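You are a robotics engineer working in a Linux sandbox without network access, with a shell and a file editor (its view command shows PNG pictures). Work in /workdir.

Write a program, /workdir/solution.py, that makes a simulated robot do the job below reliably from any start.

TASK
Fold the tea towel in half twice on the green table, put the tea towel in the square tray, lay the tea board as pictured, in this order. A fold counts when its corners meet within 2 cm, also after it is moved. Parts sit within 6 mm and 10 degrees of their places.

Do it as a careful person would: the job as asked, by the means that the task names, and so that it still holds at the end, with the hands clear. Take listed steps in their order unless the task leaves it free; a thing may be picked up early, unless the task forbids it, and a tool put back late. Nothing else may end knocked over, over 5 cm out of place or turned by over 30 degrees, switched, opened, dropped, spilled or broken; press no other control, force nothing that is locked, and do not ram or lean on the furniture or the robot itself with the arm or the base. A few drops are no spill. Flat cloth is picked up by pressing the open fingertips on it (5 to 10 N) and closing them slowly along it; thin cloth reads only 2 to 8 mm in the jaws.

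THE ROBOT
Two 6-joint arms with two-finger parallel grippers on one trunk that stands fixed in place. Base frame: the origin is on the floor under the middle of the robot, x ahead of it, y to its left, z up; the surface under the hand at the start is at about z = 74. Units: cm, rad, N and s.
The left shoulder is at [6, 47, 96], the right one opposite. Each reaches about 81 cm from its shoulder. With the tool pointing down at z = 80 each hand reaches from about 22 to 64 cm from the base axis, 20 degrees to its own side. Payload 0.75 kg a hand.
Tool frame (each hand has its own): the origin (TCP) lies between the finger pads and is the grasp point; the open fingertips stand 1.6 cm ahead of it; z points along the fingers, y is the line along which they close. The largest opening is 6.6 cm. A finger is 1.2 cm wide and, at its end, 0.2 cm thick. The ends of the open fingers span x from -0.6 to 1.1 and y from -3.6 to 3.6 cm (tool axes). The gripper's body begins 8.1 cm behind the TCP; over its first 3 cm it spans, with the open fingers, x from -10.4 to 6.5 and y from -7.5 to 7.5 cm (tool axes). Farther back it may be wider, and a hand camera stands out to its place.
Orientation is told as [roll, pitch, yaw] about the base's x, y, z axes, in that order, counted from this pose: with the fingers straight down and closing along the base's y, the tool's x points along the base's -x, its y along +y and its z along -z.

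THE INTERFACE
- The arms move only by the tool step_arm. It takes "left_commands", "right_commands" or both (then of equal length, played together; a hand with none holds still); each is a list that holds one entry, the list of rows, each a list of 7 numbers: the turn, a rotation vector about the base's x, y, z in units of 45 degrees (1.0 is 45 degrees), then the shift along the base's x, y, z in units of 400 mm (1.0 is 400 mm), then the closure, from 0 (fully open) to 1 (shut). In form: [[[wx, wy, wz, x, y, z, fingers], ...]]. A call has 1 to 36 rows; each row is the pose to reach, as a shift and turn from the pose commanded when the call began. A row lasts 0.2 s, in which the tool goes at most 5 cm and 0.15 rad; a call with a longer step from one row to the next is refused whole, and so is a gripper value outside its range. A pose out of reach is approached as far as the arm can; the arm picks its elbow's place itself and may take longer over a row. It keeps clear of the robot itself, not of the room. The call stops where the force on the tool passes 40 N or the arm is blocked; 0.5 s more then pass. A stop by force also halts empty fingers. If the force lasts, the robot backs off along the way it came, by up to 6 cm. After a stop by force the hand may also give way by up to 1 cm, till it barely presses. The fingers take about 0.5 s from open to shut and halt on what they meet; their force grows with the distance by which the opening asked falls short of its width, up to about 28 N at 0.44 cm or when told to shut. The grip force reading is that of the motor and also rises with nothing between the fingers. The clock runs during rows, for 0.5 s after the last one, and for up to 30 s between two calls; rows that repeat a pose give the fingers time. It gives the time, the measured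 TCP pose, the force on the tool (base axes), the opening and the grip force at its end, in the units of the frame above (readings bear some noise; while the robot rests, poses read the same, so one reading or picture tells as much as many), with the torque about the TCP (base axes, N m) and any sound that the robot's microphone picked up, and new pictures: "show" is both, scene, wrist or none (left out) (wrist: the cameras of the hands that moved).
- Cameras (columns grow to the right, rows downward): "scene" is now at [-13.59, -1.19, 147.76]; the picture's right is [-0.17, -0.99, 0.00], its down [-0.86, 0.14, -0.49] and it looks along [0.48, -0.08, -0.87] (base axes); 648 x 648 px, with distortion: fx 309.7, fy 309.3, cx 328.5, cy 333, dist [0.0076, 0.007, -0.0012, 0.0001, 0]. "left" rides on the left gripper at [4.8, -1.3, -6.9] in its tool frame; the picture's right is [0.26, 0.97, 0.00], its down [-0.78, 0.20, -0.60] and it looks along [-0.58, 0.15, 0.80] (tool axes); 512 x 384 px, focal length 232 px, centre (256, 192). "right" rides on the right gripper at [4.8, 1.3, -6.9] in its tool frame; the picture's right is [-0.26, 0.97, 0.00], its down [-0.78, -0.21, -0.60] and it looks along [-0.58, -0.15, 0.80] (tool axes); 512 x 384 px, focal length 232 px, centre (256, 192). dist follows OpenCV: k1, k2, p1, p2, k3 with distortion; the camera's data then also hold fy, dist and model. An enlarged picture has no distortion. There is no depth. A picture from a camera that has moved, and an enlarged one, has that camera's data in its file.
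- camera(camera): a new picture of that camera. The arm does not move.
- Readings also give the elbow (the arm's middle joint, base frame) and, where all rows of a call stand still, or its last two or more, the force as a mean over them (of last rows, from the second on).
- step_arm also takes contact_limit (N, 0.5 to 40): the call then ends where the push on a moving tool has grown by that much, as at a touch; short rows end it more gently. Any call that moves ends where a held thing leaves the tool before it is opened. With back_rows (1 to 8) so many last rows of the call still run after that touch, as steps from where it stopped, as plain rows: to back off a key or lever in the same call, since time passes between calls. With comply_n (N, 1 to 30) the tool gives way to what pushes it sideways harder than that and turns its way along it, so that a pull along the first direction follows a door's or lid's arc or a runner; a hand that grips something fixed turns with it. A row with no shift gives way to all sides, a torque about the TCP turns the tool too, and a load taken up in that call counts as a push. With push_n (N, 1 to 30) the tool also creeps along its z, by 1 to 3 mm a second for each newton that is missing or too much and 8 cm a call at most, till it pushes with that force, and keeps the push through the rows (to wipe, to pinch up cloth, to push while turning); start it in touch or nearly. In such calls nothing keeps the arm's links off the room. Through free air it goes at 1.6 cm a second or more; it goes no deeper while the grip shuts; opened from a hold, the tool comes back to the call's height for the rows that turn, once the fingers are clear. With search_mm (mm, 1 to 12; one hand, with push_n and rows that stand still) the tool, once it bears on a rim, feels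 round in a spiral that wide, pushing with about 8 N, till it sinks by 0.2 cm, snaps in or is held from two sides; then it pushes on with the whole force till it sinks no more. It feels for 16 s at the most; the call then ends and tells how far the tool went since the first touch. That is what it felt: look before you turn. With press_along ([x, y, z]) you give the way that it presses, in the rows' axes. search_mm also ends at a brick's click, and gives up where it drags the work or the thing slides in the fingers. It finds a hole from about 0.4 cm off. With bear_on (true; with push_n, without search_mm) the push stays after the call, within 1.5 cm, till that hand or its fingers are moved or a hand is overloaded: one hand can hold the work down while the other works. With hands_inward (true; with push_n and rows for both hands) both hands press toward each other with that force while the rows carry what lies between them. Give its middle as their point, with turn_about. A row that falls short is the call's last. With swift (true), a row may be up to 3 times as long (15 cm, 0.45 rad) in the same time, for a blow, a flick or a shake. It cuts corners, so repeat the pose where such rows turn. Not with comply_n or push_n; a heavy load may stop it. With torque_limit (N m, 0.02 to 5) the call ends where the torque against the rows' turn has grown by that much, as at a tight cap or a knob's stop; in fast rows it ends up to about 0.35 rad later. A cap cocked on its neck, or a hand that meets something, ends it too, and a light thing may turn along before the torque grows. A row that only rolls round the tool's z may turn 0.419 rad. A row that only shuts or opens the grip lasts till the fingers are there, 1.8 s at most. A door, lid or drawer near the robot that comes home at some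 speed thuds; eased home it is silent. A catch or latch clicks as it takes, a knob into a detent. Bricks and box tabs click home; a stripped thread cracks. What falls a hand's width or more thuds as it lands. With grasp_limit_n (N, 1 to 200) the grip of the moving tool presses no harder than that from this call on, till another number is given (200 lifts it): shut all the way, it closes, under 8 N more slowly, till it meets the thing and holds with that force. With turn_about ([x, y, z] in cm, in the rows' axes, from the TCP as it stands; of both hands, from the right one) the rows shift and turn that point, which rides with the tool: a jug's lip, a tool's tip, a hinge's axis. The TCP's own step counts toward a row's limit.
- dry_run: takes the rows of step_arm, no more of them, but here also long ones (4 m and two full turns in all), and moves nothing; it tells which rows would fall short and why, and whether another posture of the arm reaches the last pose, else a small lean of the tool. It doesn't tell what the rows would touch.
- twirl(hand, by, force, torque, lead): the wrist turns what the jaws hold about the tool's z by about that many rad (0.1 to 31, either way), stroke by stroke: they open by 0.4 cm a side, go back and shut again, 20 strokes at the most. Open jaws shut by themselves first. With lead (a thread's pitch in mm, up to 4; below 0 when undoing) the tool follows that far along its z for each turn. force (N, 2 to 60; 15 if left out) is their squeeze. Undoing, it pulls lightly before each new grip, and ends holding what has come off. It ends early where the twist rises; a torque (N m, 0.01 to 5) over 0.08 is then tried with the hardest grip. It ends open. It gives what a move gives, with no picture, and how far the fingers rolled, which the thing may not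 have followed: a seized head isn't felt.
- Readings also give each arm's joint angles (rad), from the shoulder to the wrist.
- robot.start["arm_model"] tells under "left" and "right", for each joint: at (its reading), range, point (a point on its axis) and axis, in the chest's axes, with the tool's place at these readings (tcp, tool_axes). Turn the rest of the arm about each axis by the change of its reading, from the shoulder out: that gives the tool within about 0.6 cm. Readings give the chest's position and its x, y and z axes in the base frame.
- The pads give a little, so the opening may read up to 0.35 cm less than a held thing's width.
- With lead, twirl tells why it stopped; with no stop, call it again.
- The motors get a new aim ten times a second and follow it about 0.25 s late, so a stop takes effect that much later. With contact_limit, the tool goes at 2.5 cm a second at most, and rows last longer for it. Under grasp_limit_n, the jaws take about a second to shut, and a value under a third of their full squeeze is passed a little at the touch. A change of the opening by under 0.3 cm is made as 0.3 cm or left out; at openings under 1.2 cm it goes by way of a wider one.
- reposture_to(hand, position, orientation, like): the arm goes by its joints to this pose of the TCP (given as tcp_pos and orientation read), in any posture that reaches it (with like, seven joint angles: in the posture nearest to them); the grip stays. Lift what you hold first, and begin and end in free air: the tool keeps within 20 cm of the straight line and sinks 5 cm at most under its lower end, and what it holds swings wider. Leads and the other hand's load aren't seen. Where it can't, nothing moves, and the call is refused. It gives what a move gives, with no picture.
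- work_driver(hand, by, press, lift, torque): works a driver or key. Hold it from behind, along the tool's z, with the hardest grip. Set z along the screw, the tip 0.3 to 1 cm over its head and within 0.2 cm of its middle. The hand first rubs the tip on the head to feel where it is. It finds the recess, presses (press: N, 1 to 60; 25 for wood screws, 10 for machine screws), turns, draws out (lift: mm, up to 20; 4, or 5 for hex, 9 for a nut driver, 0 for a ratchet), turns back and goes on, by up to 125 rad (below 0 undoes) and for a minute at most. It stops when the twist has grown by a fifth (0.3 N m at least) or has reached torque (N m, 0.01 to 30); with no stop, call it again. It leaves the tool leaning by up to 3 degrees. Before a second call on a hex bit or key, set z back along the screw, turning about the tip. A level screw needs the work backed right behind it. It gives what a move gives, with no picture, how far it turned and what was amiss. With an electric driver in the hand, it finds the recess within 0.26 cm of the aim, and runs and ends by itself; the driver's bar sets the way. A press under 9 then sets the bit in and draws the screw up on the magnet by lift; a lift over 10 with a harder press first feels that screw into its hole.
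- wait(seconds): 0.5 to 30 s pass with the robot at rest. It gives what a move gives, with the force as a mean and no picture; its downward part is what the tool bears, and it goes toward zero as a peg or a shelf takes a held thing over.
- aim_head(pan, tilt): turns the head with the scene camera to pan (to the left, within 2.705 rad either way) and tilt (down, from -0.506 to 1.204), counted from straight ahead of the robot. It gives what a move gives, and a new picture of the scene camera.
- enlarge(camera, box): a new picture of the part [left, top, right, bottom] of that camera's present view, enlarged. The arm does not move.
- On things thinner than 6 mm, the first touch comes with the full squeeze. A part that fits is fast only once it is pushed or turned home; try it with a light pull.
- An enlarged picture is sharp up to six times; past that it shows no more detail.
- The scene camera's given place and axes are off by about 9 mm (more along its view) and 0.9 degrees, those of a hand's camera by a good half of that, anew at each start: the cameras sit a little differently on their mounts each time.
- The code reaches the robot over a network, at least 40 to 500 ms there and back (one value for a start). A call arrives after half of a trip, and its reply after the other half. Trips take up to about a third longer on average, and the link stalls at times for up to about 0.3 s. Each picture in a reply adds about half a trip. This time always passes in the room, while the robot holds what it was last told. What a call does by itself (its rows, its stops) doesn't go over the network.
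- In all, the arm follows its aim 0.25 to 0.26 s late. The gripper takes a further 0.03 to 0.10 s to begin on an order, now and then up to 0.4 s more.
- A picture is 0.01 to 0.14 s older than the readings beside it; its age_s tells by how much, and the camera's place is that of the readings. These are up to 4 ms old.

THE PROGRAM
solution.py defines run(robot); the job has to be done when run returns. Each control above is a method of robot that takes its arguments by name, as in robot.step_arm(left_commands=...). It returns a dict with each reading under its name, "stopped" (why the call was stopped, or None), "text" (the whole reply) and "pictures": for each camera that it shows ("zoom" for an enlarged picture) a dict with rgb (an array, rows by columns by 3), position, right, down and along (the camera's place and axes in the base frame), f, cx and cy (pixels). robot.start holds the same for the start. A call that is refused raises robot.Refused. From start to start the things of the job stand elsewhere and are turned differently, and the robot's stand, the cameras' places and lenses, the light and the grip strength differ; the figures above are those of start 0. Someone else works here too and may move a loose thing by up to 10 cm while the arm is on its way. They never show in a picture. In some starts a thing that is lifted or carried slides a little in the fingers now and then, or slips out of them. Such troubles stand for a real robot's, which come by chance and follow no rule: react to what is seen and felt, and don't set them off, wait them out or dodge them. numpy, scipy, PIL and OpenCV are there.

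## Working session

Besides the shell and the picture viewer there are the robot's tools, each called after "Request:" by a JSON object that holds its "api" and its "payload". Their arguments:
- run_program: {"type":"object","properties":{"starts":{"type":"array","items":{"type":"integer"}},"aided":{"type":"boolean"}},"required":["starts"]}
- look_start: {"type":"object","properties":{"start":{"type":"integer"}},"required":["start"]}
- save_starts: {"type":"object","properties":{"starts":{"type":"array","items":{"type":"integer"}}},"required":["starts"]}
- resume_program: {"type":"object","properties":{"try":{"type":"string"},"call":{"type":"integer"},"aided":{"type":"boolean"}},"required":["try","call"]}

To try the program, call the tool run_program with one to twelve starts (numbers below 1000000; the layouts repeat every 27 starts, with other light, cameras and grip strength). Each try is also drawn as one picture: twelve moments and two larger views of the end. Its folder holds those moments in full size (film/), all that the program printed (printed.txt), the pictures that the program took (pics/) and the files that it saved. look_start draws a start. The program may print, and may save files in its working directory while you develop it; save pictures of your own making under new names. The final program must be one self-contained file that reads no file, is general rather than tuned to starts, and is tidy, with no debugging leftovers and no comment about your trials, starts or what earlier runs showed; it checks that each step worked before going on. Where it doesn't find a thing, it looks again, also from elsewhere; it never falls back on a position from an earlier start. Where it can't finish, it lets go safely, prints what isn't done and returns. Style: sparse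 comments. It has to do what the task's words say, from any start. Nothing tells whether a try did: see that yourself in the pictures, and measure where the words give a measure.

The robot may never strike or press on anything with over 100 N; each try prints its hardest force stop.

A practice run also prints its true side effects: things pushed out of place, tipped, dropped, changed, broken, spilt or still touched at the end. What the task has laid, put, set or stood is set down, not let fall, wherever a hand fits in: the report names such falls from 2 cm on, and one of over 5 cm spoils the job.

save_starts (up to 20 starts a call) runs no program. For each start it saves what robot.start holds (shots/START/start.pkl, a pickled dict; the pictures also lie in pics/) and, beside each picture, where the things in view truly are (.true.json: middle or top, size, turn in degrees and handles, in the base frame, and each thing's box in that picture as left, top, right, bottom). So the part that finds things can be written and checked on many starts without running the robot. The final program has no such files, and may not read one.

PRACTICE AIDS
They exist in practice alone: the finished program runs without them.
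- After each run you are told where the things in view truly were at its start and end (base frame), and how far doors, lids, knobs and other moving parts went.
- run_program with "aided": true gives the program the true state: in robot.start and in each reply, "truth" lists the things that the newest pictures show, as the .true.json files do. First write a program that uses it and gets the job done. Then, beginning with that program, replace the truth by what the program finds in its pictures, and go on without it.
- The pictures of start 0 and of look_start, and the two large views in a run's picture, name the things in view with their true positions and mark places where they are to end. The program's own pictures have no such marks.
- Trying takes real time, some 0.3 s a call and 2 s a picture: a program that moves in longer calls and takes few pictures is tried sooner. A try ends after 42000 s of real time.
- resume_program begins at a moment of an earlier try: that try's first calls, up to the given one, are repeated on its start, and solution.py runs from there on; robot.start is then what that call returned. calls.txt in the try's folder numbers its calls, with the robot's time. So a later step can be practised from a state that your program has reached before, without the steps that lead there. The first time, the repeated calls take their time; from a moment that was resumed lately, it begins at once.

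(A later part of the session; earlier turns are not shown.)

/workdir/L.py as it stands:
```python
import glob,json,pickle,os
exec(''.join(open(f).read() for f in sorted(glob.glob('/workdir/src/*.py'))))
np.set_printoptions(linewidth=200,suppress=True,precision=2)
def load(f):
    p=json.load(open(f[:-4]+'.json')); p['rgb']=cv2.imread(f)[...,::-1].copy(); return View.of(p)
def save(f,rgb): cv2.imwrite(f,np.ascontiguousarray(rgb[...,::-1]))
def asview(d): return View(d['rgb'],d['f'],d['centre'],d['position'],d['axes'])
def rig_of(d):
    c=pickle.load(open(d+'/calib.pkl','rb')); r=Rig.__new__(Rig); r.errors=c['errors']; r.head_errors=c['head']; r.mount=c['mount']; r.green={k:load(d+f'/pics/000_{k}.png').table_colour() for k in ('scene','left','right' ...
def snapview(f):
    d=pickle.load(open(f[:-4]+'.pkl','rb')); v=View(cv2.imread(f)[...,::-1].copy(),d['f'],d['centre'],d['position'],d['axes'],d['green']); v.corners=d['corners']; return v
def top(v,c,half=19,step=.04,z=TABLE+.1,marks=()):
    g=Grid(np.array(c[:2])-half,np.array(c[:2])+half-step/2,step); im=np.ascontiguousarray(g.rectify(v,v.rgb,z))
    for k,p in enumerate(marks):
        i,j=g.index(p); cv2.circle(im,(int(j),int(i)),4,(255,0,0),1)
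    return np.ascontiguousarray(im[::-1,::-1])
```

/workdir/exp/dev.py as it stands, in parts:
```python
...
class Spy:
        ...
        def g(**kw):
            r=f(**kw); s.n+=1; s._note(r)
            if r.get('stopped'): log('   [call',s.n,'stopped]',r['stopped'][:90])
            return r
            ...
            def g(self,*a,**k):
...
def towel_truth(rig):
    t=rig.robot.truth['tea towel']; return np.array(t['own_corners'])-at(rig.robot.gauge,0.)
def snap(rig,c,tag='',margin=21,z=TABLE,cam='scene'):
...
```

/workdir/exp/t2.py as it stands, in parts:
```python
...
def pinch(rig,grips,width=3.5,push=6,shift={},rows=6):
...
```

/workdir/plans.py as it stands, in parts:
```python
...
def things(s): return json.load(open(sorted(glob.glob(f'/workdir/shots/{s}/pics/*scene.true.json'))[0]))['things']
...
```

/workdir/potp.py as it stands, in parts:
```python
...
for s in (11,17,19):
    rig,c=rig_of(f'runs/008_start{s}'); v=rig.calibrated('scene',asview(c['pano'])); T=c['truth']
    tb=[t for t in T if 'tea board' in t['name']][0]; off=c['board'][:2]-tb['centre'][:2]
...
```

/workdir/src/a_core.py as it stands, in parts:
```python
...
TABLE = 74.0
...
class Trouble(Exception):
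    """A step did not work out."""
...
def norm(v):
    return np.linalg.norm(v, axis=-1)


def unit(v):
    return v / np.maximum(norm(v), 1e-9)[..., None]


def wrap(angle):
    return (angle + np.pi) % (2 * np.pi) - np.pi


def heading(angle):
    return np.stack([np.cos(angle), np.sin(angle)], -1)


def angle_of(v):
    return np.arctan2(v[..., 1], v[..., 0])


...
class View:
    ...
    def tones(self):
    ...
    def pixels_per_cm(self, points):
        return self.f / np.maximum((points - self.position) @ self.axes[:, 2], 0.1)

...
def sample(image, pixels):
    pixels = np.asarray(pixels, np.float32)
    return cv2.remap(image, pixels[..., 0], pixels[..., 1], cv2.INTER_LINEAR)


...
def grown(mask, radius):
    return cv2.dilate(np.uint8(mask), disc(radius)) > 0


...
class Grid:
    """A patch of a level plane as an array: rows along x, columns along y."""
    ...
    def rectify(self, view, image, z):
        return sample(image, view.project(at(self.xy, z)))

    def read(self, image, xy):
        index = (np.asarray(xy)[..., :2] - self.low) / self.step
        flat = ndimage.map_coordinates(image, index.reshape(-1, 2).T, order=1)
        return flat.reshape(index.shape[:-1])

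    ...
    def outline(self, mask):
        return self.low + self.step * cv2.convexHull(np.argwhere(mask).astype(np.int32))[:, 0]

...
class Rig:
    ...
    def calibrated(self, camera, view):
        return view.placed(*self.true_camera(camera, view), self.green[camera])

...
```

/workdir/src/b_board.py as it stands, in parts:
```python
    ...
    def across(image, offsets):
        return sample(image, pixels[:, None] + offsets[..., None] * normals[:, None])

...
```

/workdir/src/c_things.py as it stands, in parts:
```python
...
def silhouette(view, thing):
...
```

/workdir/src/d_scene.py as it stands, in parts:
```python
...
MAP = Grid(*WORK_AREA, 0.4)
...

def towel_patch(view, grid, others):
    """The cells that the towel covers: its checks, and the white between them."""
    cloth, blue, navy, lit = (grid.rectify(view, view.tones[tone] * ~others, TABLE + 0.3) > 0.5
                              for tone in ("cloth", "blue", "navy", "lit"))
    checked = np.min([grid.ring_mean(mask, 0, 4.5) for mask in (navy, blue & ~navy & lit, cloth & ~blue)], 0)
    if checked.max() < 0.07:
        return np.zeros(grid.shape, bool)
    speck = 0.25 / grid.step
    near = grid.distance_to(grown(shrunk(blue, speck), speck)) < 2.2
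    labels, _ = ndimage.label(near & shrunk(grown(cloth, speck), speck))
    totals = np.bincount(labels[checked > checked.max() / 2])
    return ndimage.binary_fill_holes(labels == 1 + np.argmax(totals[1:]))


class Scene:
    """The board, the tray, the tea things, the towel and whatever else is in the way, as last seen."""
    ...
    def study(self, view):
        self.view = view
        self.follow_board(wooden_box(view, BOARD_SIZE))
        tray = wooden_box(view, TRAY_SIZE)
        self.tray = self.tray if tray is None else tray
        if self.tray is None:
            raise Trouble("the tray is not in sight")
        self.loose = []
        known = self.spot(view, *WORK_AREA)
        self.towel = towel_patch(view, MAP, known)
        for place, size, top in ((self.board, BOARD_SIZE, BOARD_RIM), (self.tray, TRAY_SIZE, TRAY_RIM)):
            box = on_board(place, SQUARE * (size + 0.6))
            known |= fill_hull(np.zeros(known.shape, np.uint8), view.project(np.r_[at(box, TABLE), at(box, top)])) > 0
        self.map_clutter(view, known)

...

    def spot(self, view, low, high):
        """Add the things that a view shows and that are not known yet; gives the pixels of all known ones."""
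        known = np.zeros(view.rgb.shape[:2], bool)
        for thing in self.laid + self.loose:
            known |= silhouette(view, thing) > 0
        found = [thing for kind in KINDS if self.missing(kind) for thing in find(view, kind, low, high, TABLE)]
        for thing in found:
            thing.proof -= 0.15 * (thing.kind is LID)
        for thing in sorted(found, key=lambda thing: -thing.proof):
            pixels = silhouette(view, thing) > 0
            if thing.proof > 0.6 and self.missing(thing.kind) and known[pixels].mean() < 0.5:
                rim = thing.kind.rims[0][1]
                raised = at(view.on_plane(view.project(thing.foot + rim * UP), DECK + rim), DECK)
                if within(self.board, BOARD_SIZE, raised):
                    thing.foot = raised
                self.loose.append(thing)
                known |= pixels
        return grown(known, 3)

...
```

View /workdir/pics/a.png

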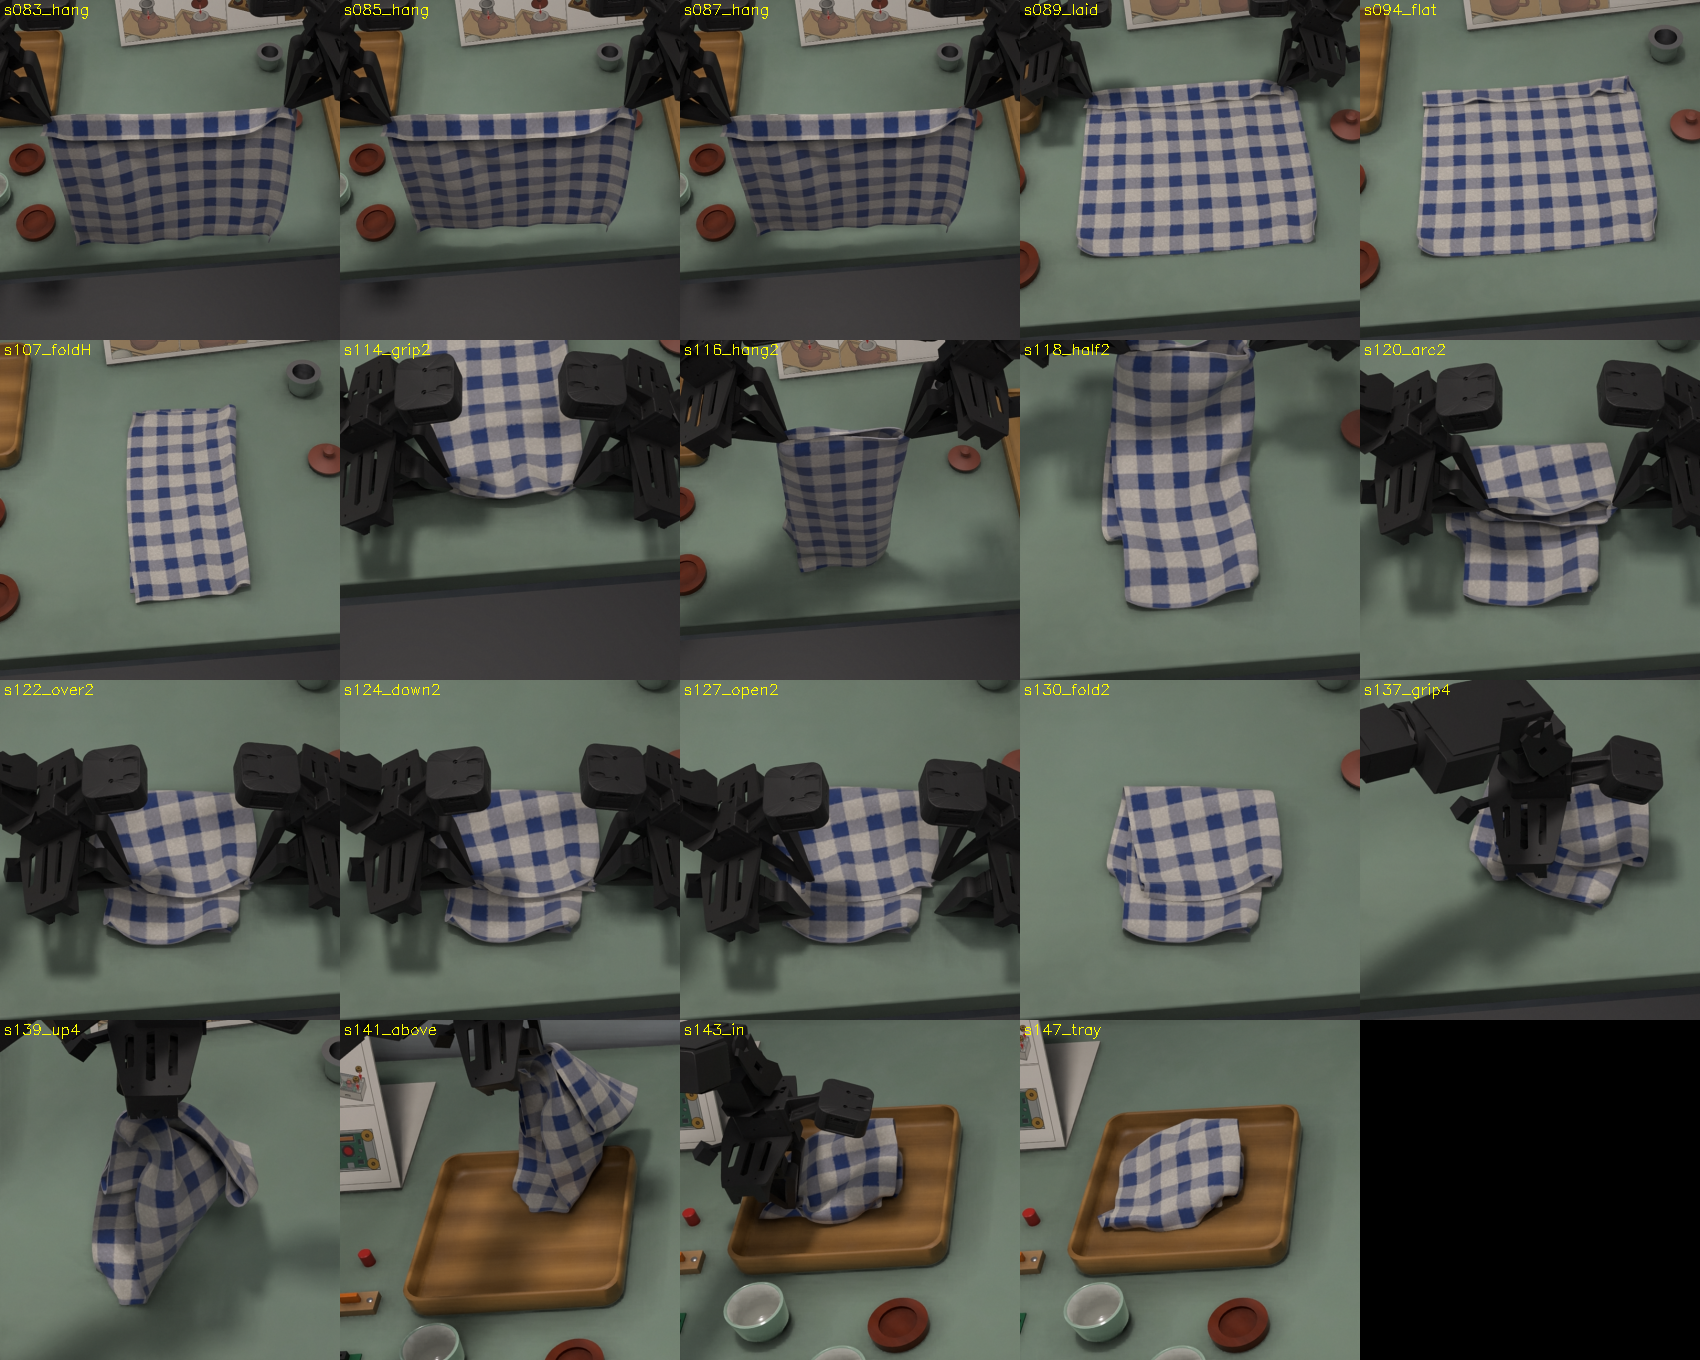

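```bash
cd /workdir; ls runs/014_start12/ | grep corner; python3 - <<'E'
import cv2,numpy as np,glob
ims=[cv2.resize(cv2.imread(f),(400,400)) for f in sorted(glob.glob('runs/014_start12/s*corner.png'))]
a=cv2.imread('runs/024_start12/s087_hang.png'); b=cv2.imread('runs/024_start12/s094_flat.png'); print(a.shape)
cr=lambda im,x,y,h=50:cv2.resize(im[y-h:y+h,x-h:x+h],(400,400),interpolation=cv2.INTER_CUBIC)
r2=[cr(a,160,425),cr(a,505,415),cr(b,130,465),cr(b,545,440)]
cv2.imwrite('pics/a.png',np.vstack([np.hstack(ims[:4]),np.hstack(r2)]))
E
grep SNAP runs/014_start12/log.txt | cut -c1-170; grep SNAP runs/018_start12/log.txt | cut -c1-170 | head -5;  grep SNAP runs/015_start12/log.txt | cut -c1-170 | head -20
```

```text
s076_corner.pkl
s076_corner.png
s077_corner.pkl
s077_corner.png
s078_corner.pkl
s078_corner.png
s079_corner.pkl
s079_corner.png
(648, 648, 3)
#56 t=77.9 rt=159 SNAP start [[40.5, 2.6, 74.1], [49.7, -6.8, 74.1], [60.5, -13.5, 74.1], [58.8, 7.6, 74.1]] open 0.41 top 79.7 jaws [6.57, 6.61]
#67 t=105.3 rt=289 SNAP pinched [[40.5, 2.4, 74.1], [50.0, -6.9, 74.1], [60.8, -12.3, 74.0], [59.6, 6.6, 74.1]] open 0.41 top 79.5 jaws [0.18, 0.2]
#69 t=108.9 rt=313 SNAP hang [[39.9, 10.0, 78.3], [33.7, -14.7, 81.1], [41.3, -13.0, 102.6], [42.6, 11.1, 102.6]] open 0.17 top 104.9 jaws [0.16, 0.2]
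#71 t=115.8 rt=358 SNAP laid [[30.6, 12.9, 74.1], [29.9, -15.5, 74.1], [55.9, -13.0, 74.1], [57.4, 11.7, 74.1]] open 0.92 top 76.5 jaws [0.16, 0.16]
#74 t=122.6 rt=378 SNAP free [[30.6, 13.0, 74.1], [29.8, -15.5, 74.1], [57.1, -13.4, 74.1], [58.5, 11.6, 74.1]] open 0.96 top 75.5 jaws [6.61, 6.55]
#76 t=123.8 rt=380 SNAP corner [[30.6, 13.0, 74.1], [29.8, -15.5, 74.1], [57.1, -13.4, 74.1], [58.5, 11.6, 74.1]] open 0.96 top 75.5 jaws [6.61, 6.55]
#77 t=123.8 rt=381 SNAP corner [[30.6, 13.0, 74.1], [29.8, -15.5, 74.1], [57.1, -13.4, 74.1], [58.5, 11.6, 74.1]] open 0.96 top 75.5 jaws [6.61, 6.55]
#78 t=123.8 rt=382 SNAP corner [[30.6, 13.0, 74.1], [29.8, -15.5, 74.1], [57.1, -13.4, 74.1], [58.5, 11.6, 74.1]] open 0.96 top 75.5 jaws [6.61, 6.55]
#79 t=123.8 rt=383 SNAP corner [[30.6, 13.0, 74.1], [29.8, -15.5, 74.1], [57.1, -13.4, 74.1], [58.5, 11.6, 74.1]] open 0.96 top 75.5 jaws [6.61, 6.55]
#82 t=138.1 rt=53 SNAP hang [[27.1, 12.9, 103.0], [26.3, -14.6, 102.8], [28.1, -13.9, 78.0], [28.7, 12.5, 78.4]] open 0.12 top 104.6 jaws [0.18, 0.27]
#84 t=141.9 rt=72 SNAP half [[46.3, 12.6, 86.7], [45.4, -14.9, 86.6], [31.6, -14.5, 75.4], [32.1, 12.2, 75.6]] open 0.57 top 88.4 jaws [0.18, 0.27]
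#86 t=145.8 rt=93 SNAP over [[33.8, 12.8, 74.1], [32.8, -14.4, 74.2], [31.2, -14.9, 74.8], [31.1, 12.5, 74.2]] open 0.49 top 75.7 jaws [0.18, 0.27]
#91 t=153.4 rt=122 SNAP fold1 [[31.7, 12.7, 74.8], [31.4, -15.0, 74.8], [31.1, -15.4, 74.8], [30.0, 12.1, 74.7]] open 0.51 top 75.5 jaws [6.61, 6.61]
#98 t=164.0 rt=162 SNAP grip2 [[31.2, 12.0, 74.8], [32.9, -15.2, 75.7], [32.1, -14.9, 75.4], [30.1, 12.1, 74.7]] open 0.48 top 76.3 jaws [6.61, 0.23]
#76 t=123.8 rt=364 SNAP start [[30.6, 13.0, 74.1], [29.8, -15.5, 74.1], [57.1, -13.4, 74.1], [58.5, 11.6, 74.1]] open 0.96 top 75.5 jaws [6.61, 6.55]
#82 t=143.8 rt=463 SNAP Agripl [[30.3, 11.6, 74.7], [29.8, -14.7, 74.2], [56.3, -14.2, 74.1], [57.9, 11.6, 74.1]] open 0.85 top 75.7 jaws [0.27, 0.25]
#83 t=143.8 rt=464 SNAP Agripr [[30.3, 11.6, 74.7], [29.8, -14.7, 74.2], [56.3, -14.2, 74.1], [57.9, 11.6, 74.1]] open 0.85 top 75.7 jaws [0.27, 0.25]
#85 t=146.1 rt=477 SNAP Aup [[33.8, 11.8, 85.3], [33.9, -14.3, 83.1], [55.3, -14.2, 74.1], [57.1, 11.3, 74.1]] open 0.72 top 85.8 jaws [0.27, 0.27]
#88 t=150.3 rt=501 SNAP Adown [[29.4, 12.3, 75.0], [28.5, -15.1, 74.1], [55.2, -14.2, 74.1], [57.0, 11.3, 74.1]] open 0.93 top 75.5 jaws [3.47, 3.55]
#93 t=165.7 rt=591 SNAP Bgripl [[31.1, 10.2, 74.1], [29.5, -13.6, 74.1], [54.9, -14.3, 74.1], [56.8, 11.0, 74.1]] open 0.92 top 75.5 jaws [0.0, 0.25]
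#94 t=165.7 rt=592 SNAP Bgripr [[31.1, 10.2, 74.1], [29.5, -13.6, 74.1], [54.9, -14.3, 74.1], [56.8, 11.0, 74.1]] open 0.92 top 75.5 jaws [0.0, 0.25]
#96 t=167.8 rt=611 SNAP Bup [[27.4, 7.6, 74.6], [33.7, -13.5, 83.4], [55.2, -14.5, 74.1], [55.1, 10.7, 74.1]] open 0.85 top 85.6 jaws [0.0, 0.25]
#99 t=172.2 rt=639 SNAP Bdown [[27.5, 8.7, 74.7], [28.0, -14.9, 74.1], [54.8, -15.1, 74.1], [55.1, 10.6, 74.1]] open 0.93 top 76.1 jaws [3.49, 3.55]
#104 t=186.0 rt=700 SNAP Cgripl [[28.0, 9.3, 74.5], [30.0, -14.9, 74.0], [54.3, -15.6, 74.1], [55.2, 10.2, 74.1]] open 0.91 top 76.1 jaws [0.0, 0.25]
#105 t=186.0 rt=701 SNAP Cgripr [[28.0, 9.3, 74.5], [30.0, -14.9, 74.0], [54.3, -15.6, 74.1], [55.2, 10.2, 74.1]] open 0.91 top 76.1 jaws [0.0, 0.25]
#107 t=188.1 rt=715 SNAP Cup [[26.2, 5.7, 74.5], [33.5, -14.9, 84.0], [53.7, -16.0, 74.1], [53.9, 9.6, 74.1]] open 0.81 top 86.6 jaws [0.0, 0.23]
#110 t=192.3 rt=738 SNAP Cdown [[26.2, 6.1, 74.6], [29.2, -14.5, 74.1], [53.9, -15.9, 74.1], [53.9, 9.6, 74.1]] open 0.89 top 76.7 jaws [3.49, 3.55]
#115 t=199.4 rt=773 SNAP Egripl [[26.2, 6.8, 74.6], [31.2, -14.6, 74.0], [53.6, -16.6, 74.1], [53.9, 9.2, 74.1]] open 0.89 top 76.5 jaws [0.0, 0.23]
#116 t=199.4 rt=774 SNAP Egripr [[26.2, 6.8, 74.6], [31.2, -14.6, 74.0], [53.6, -16.6, 74.1], [53.9, 9.2, 74.1]] open 0.89 top 76.5 jaws [0.0, 0.23]
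#118 t=201.5 rt=790 SNAP Eup [[25.8, 3.9, 74.5], [35.0, -15.0, 84.0], [52.9, -17.2, 74.1], [53.3, 8.3, 74.1]] open 0.77 top 87.0 jaws [0.0, 0.23]
#121 t=205.9 rt=817 SNAP Edown [[25.7, 4.4, 74.5], [30.3, -15.5, 74.1], [53.0, -17.3, 74.1], [53.3, 8.3, 74.1]] open 0.83 top 77.6 jaws [3.49, 3.55]
#126 t=218.3 rt=897 SNAP Fgripl [[25.6, 4.7, 74.5], [30.4, -15.7, 74.1], [52.9, -17.4, 74.1], [53.3, 8.1, 74.1]] open 0.84 top 77.4 jaws [0.0, 0.32]
#127 t=218.3 rt=898 SNAP Fgripr [[25.6, 4.7, 74.5], [30.4, -15.7, 74.1], [52.9, -17.4, 74.1], [53.3, 8.1, 74.1]] open 0.84 top 77.4 jaws [0.0, 0.32]
#129 t=220.4 rt=918 SNAP Fup [[25.0, -0.1, 74.5], [36.2, -16.0, 79.2], [52.0, -18.3, 74.1], [51.9, 7.3, 74.1]] open 0.72 top 85.6 jaws [0.0, 0.16]
```

View /workdir/pics/a.png

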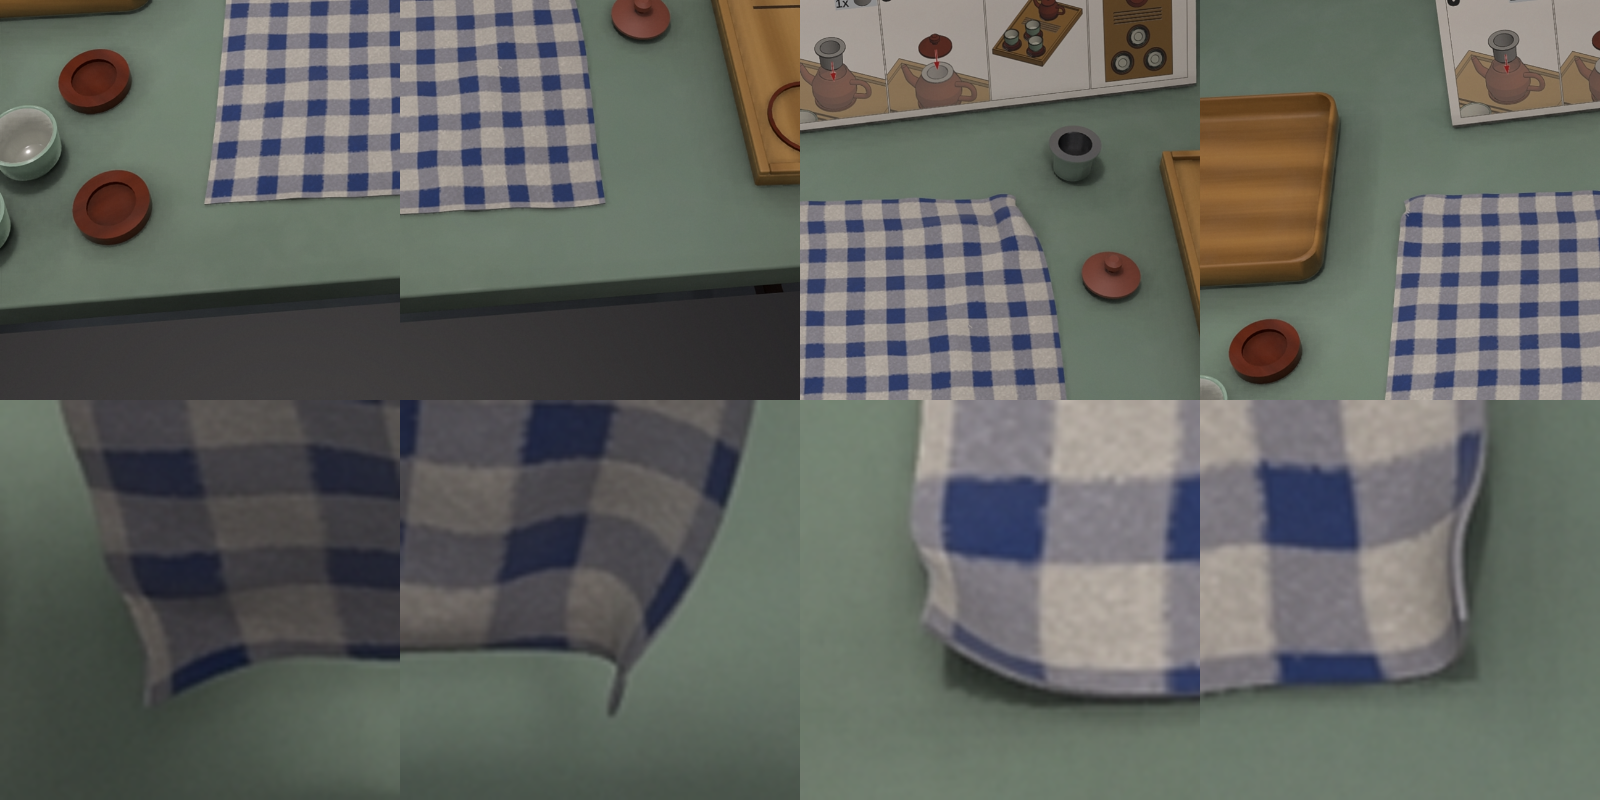

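```bash
cd /workdir
ls -d runs/008* runs/013* runs/014*; cat sc.py | head -30; python3 - <<'E'
from L import *
ims=[];D={}
for d in sorted(glob.glob('runs/008_start*'))+sorted(glob.glob('runs/01[034]_start*')):
    try: r,c=rig_of(d)
    except Exception as e: print(d,e); continue
    if 'pano' not in c: continue
    s=int(d.split('start')[1])
    if s in D: continue
    v=r.calibrated('scene',asview(c['pano'])); 
    from plans import things
    t=[t for t in things(s) if 'towel' in t['name']][0]; v.corners=np.array(t['own_corners']); D[s]=v
    im=top(v,t['centre'],17,.085,marks=v.corners); cv2.putText(im,str(s),(4,16),0,.6,(255,255,0),2); ims.append(im)
while len(ims)%4: ims.append(0*ims[0])
save('pics/a.png',np.vstack([np.hstack(ims[i:i+4]) for i in range(0,len(ims),4)])); print(list(D), v.pixels_per_cm(np.array([50,0,74.])))
pickle.dump({s:v.__dict__ for s,v in D.items()},open('data/panos.pkl','wb'))
E
```

```text
runs/008_start1
runs/008_start10
runs/008_start11
runs/008_start12
runs/008_start13
runs/008_start15
runs/008_start17
runs/008_start19
runs/008_start20
runs/008_start22
runs/008_start4
runs/008_start7
runs/013_start0
runs/013_start10
runs/013_start19
runs/013_start4
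runs/014_start0
runs/014_start12
runs/014_start14
runs/014_start22
from L import *
import time
def scene_of(d):
    rig,c=rig_of(d); v=rig.calibrated('scene',asview(c['pano'])); return Scene(rig,c['board'],v),c
if __name__=='__main__':
    ims=[]
    for d in sorted(glob.glob('runs/008_*')):
        t0=time.time(); S,c=scene_of(d); T=c['truth']
        tr=[t for t in T if t['name']=='basket'][0]; tb=[t for t in T if t['name']=='green table'][0]
        print(d,[S.missing(k) for k in KINDS],'tray',S.tray[:2]-tr['top'][:2],np.degrees(wrap(4*(S.tray[2]-np.radians(tr['yaw'])))/4).round(1),'box',S.board_box[:2]-S.board[:2],np.degrees(wrap(2*(S.board_box[2]-S.board[2]))/2).round(1),
          'front',(MAP.xy[S.ground][:,0].min()-(tb['top'][0]-33.5)).round(1),round(time.time()-t0,1))
        h=S.heights()-TABLE; im=cv2.applyColorMap(np.uint8(np.clip(h*25,0,255)),cv2.COLORMAP_JET)[...,::-1].copy(); im[~S.ground]//=3; im[S.towel]=255
        ims.append(cv2.resize(im[::-1,::-1],None,fx=1.5,fy=1.5,interpolation=0))
    save('pics/a.png',np.vstack([np.hstack(ims[i:i+3]) for i in range(0,12,3)]))
[1, 10, 11, 12, 13, 15, 17, 19, 20, 22, 4, 7, 0, 14] 11.148310786704702
```

View /workdir/pics/a.png

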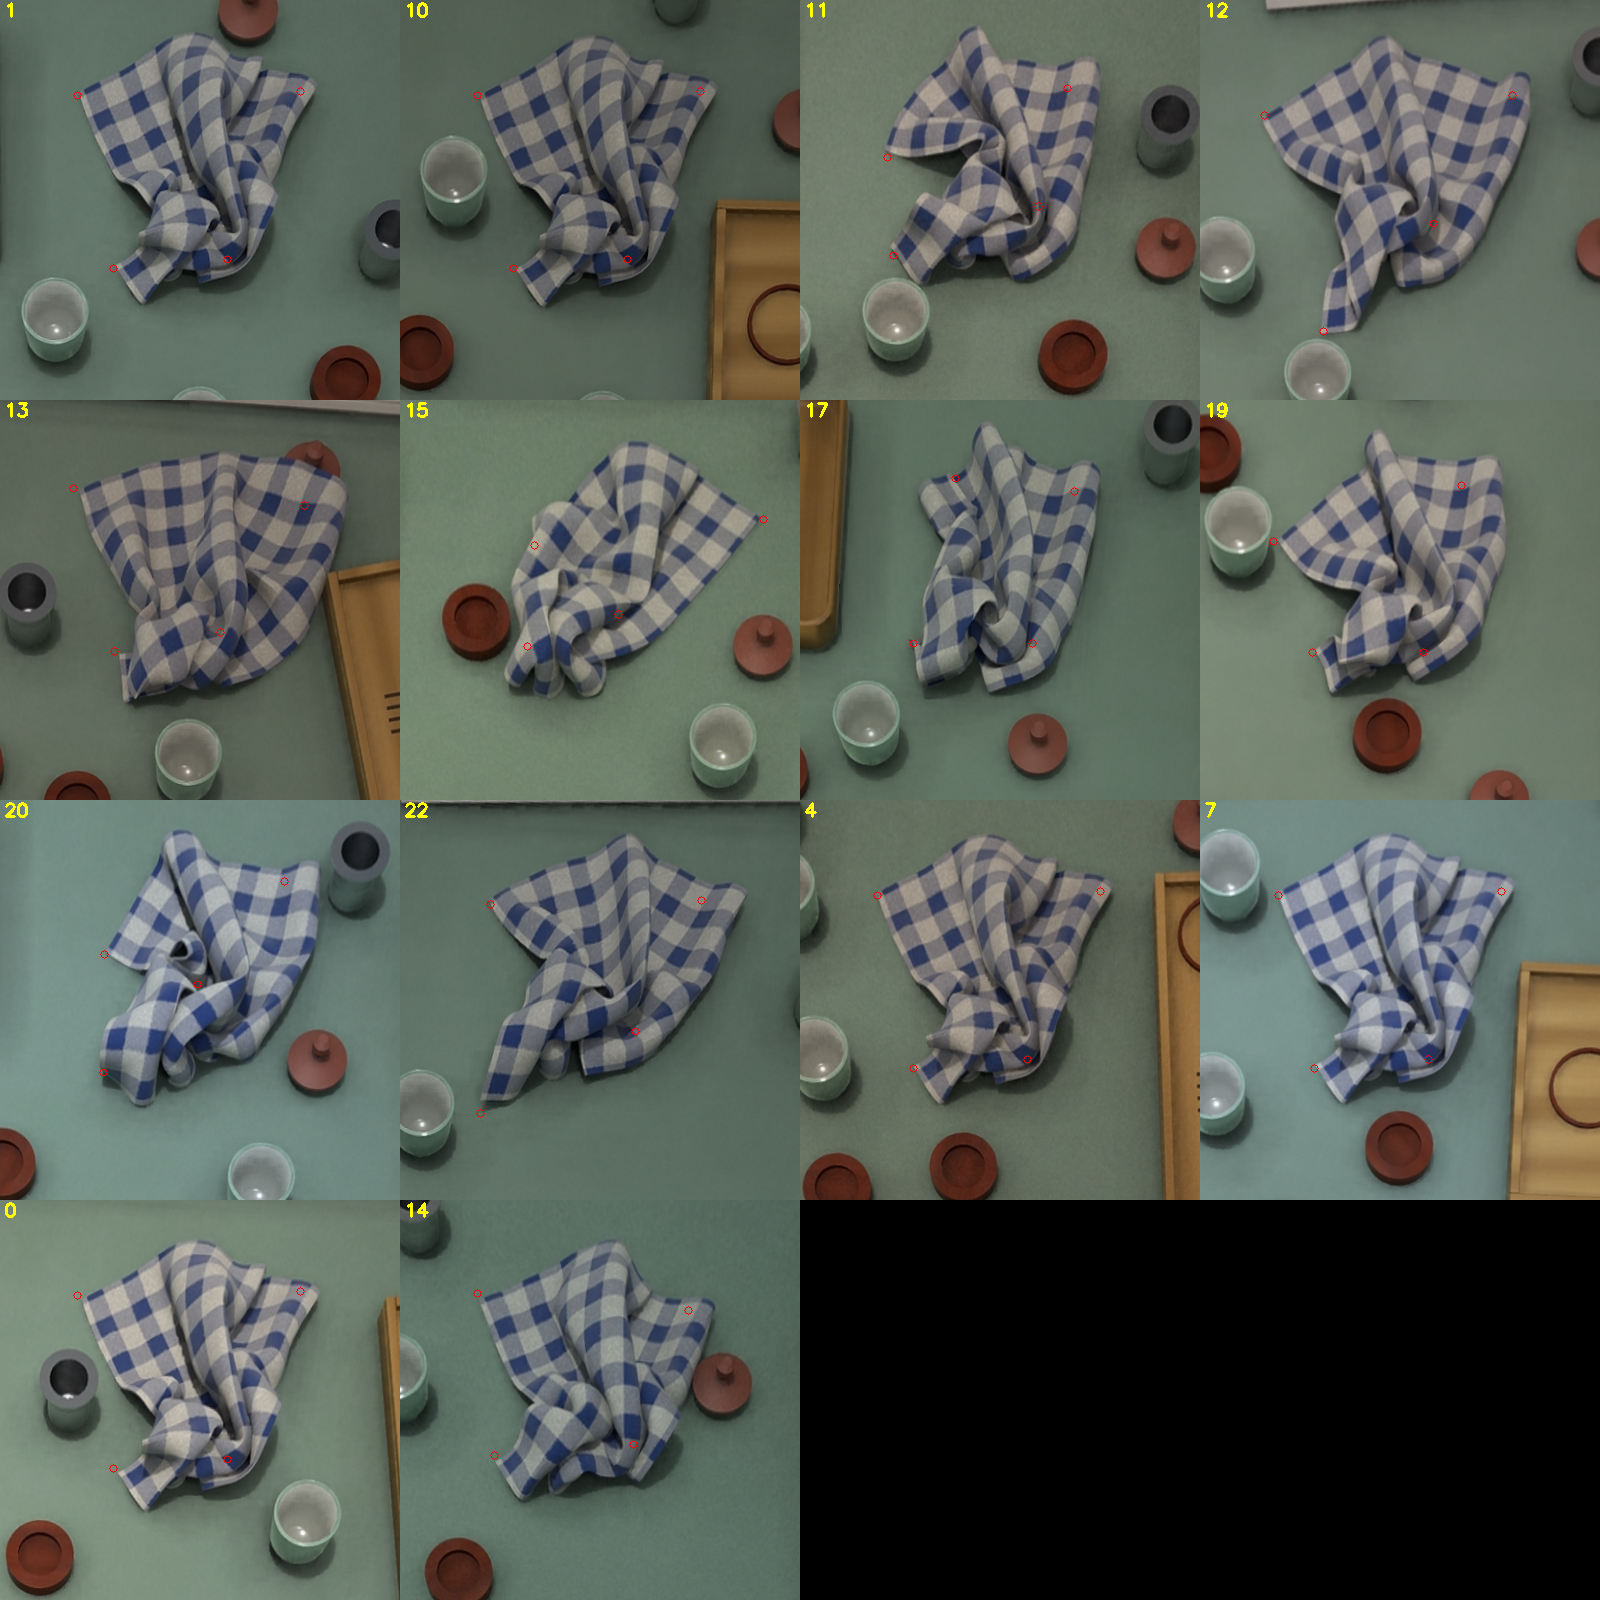

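```bash
cd /workdir; python3 - <<'E'
s=open('src/d_scene.py').read()
s=s.replace('''    def spot(self, view, low, high):
        """Add the things that a view shows and that are not known yet; gives the pixels of all known ones."""
        known = np.zeros(view.rgb.shape[:2], bool)
        for thing in self.laid + self.loose:
            known |= silhouette(view, thing) > 0
''','''    def pixels_of_things(self, view):
        pixels = np.zeros(view.rgb.shape[:2], bool)
        for thing in self.laid + self.loose:
            pixels |= silhouette(view, thing) > 0
        return pixels

    def spot(self, view, low, high):
        """Add the things that a view shows and that are not known yet; gives the pixels of all known ones."""
        known = self.pixels_of_things(view)
''')
open('src/d_scene.py','w').write(s)
E
cat > src/g_cloth.py <<'E'


# ---------------------------------------------------------------- seeing the towel

TOWEL = 28.5
CHECK = 3.45
PACE = 0.25


def printed(u, v):
    """How dark the checks are at places on the towel, counted from its white corner."""
    first, second = (np.clip(0.5 + (0.775 - np.abs((w + 0.45) % CHECK - CHECK / 2)) / 0.2, 0, 1) for w in (u, v))
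    return first + second + 1.2 * first * second


def standardised(samples):
    return unit(samples - samples.mean(-1, keepdims=True))


def patch(along, across, step=0.2):
    return Grid((along[0], across[0]), (along[1] + 0.01, across[1] + 0.01), step).xy.reshape(-1, 2)


def left_of(direction):
    return np.stack([-direction[..., 1], direction[..., 0]], -1)


class Cloth:
    """The towel seen from above: its outline, counter-clockwise, and where that is hem and corner."""

    def __init__(self, view, centre, floor, others):
        self.grid = grid = Grid(centre[:2] - 30, centre[:2] + 30, 0.1)
        red, light, blue = np.moveaxis(grid.rectify(view, view.levels, floor + 0.1), -1, 0)
        self.ink = blue - red - light
        self.mask = towel_patch(view, grid, others, floor + 0.1)
        if not self.mask.any():
            raise Trouble("the towel is not in sight")
        contours = cv2.findContours(np.uint8(self.mask.T), cv2.RETR_EXTERNAL, cv2.CHAIN_APPROX_NONE)[0]
        points = grid.low + grid.step * max(contours, key=len)[::-1, 0]
        points = ndimage.gaussian_filter1d(points, 1.5, axis=0, mode="wrap")
        way = np.cumsum(norm(points - np.roll(points, 1, 0)))
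        self.outline = np.stack([np.interp(np.arange(way[0], way[-1], PACE), way, v) for v in points.T], 1)
        self.tangents = unit(ndimage.gaussian_filter1d(self.outline, 1 / PACE, axis=0, order=1, mode="wrap"))
        self.middle = grid.xy[self.mask].mean(0)

    def likeness(self, origins, directions, points, patterns):
        """How well patches laid at origins along directions match each pattern, at best over small turns and shifts."""
        best = -1.0
        for angle in (-0.14, -0.07, 0.0, 0.07, 0.14):
            along = heading(angle_of(directions) + angle)[:, None]
            for shift in (-0.15, 0.0, 0.15):
                xy = origins[:, None] + points[:, :1] * along + (points[:, 1:] + shift) * left_of(along)
                seen = sample(self.ink, (xy - self.grid.low)[..., ::-1] / self.grid.step)
                best = np.maximum(best, standardised(seen) @ standardised(patterns).T)
        return best

    @cached_property
    def hems(self):
        """For each point of the outline, its likeness to the towel's white hem and to its blue one."""
        points = patch((-1.9, 1.9), (0.15, 2.95))
        u, v = points.T
        patterns = [printed(u + phase, depth) for depth in (v, TOWEL - v) for phase in np.arange(16) * CHECK / 16]
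        return self.likeness(self.outline, self.tangents, points, np.array(patterns)).reshape(-1, 2, 16).max(-1)

    @cached_property
    def tips(self):
        """The outline's sharp points as (index, turn of the outline there, likeness to a corner of the towel)."""
        arm = int(2.2 / PACE)
        onward, back = (unit(np.roll(self.outline, -k, 0) - self.outline) for k in (arm, -arm))
        bend = wrap(angle_of(onward) - angle_of(-back))
        index = np.flatnonzero((bend > 0.7) & (bend == ndimage.maximum_filter1d(bend, 2 * arm + 1, mode="wrap")))
        points = patch((0.15, 3.0), (0.15, 3.0))
        u, v = points.T
        patterns = np.array([printed(a, b) for a in (u, TOWEL - u) for b in (v, TOWEL - v)])
        along = heading(angle_of(onward + back)[index] - np.pi / 4)
        match = np.max([self.likeness(self.outline[index] + shift * along, along, points, patterns)
                        for shift in (-0.3, -0.15, 0.0)], (0, 2))
        return list(zip(index, bend[index], match))
E
python3 - <<'E'
s=open('/workdir/src/d_scene.py').read()
s=s.replace("def towel_patch(view, grid, others):","def towel_patch(view, grid, others, z):").replace("view.tones[tone] * ~others, TABLE + 0.3)","view.tones[tone] * ~others, z)").replace("towel_patch(view, MAP, known)","towel_patch(view, MAP, known, TABLE + 0.3)")
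open('/workdir/src/d_scene.py','w').write(s)
E
cat > cv.py <<'E'
from L import *
import time
def draw(v,cl,half=17,step=.085,tag='',extra=()):
    c=cl.middle; g=Grid(c-half,c+half-step/2,step); im=np.ascontiguousarray(g.rectify(v,v.rgb,TABLE+.1)[::-1,::-1]); n=g.shape[0]-1
    px=lambda p:(int(n-(p[1]-g.low[1])/step),int(n-(p[0]-g.low[0])/step))
    for p,h in zip(cl.outline,cl.hems):
        m=h.max(); col=(0,0,0) if m<.65 else (255,255,0) if m<.78 else (255,0,0) if h[0]>h[1] else (0,255,255)
        cv2.circle(im,px(p),1,col,-1)
    for i,b,m in cl.tips:
        cv2.circle(im,px(cl.outline[i]),5,(255,0,255) if m>.8 else (255,255,255),1); cv2.putText(im,'%.2f'%m,px(cl.outline[i]),0,.4,(255,255,255),1)
    for a,b,col in extra: cv2.line(im,px(a),px(b),col,2)
    cv2.putText(im,tag,(4,16),0,.55,(255,255,0),2); return im
def mont(ims,n=4,f='pics/a.png'):
    while len(ims)%n: ims.append(0*ims[0])
    save(f,np.vstack([np.hstack(ims[i:i+n]) for i in range(0,len(ims),n)]))
def pano_scene(s):
    d=[d for d in sorted(glob.glob(f'runs/008_start{s}')+glob.glob(f'runs/01[34]_start{s}'))][0]
    rig,c=rig_of(d); v=rig.calibrated('scene',asview(c['pano'])); return Scene(rig,c['board'],v),v
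if __name__=='__main__':
    ims=[]
    for s in (1,11,12,13,15,17,19,20,22,14):
        S,v=pano_scene(s); t0=time.time(); cl=Cloth(v,MAP.xy[S.towel].mean(0),TABLE,grown(S.pixels_of_things(v),3)); ims.append(draw(v,cl,tag=str(s))); print(s,time.time()-t0)
    for f in ('023_start12/s094_flat','024_start12/s094_flat','022_start12/s092_foldH','022_start12/s110_fold2','023_start12/s076_start','014_start14/s0*_free'):
        v=snapview(glob.glob(f'runs/{f}.png')[0]); cl=Cloth(v,v.corners.mean(0),TABLE,np.zeros(v.rgb.shape[:2],bool)); ims.append(draw(v,cl))
    mont(ims)
E
python3 cv.py
```

```text
1 0.18172407150268555
11 0.19249773025512695
12 0.18331336975097656
13 0.1907358169555664
15 0.1778426170349121
17 0.1898026466369629
19 0.18912029266357422
20 0.18693232536315918
22 0.19235920906066895
14 0.18390870094299316
```

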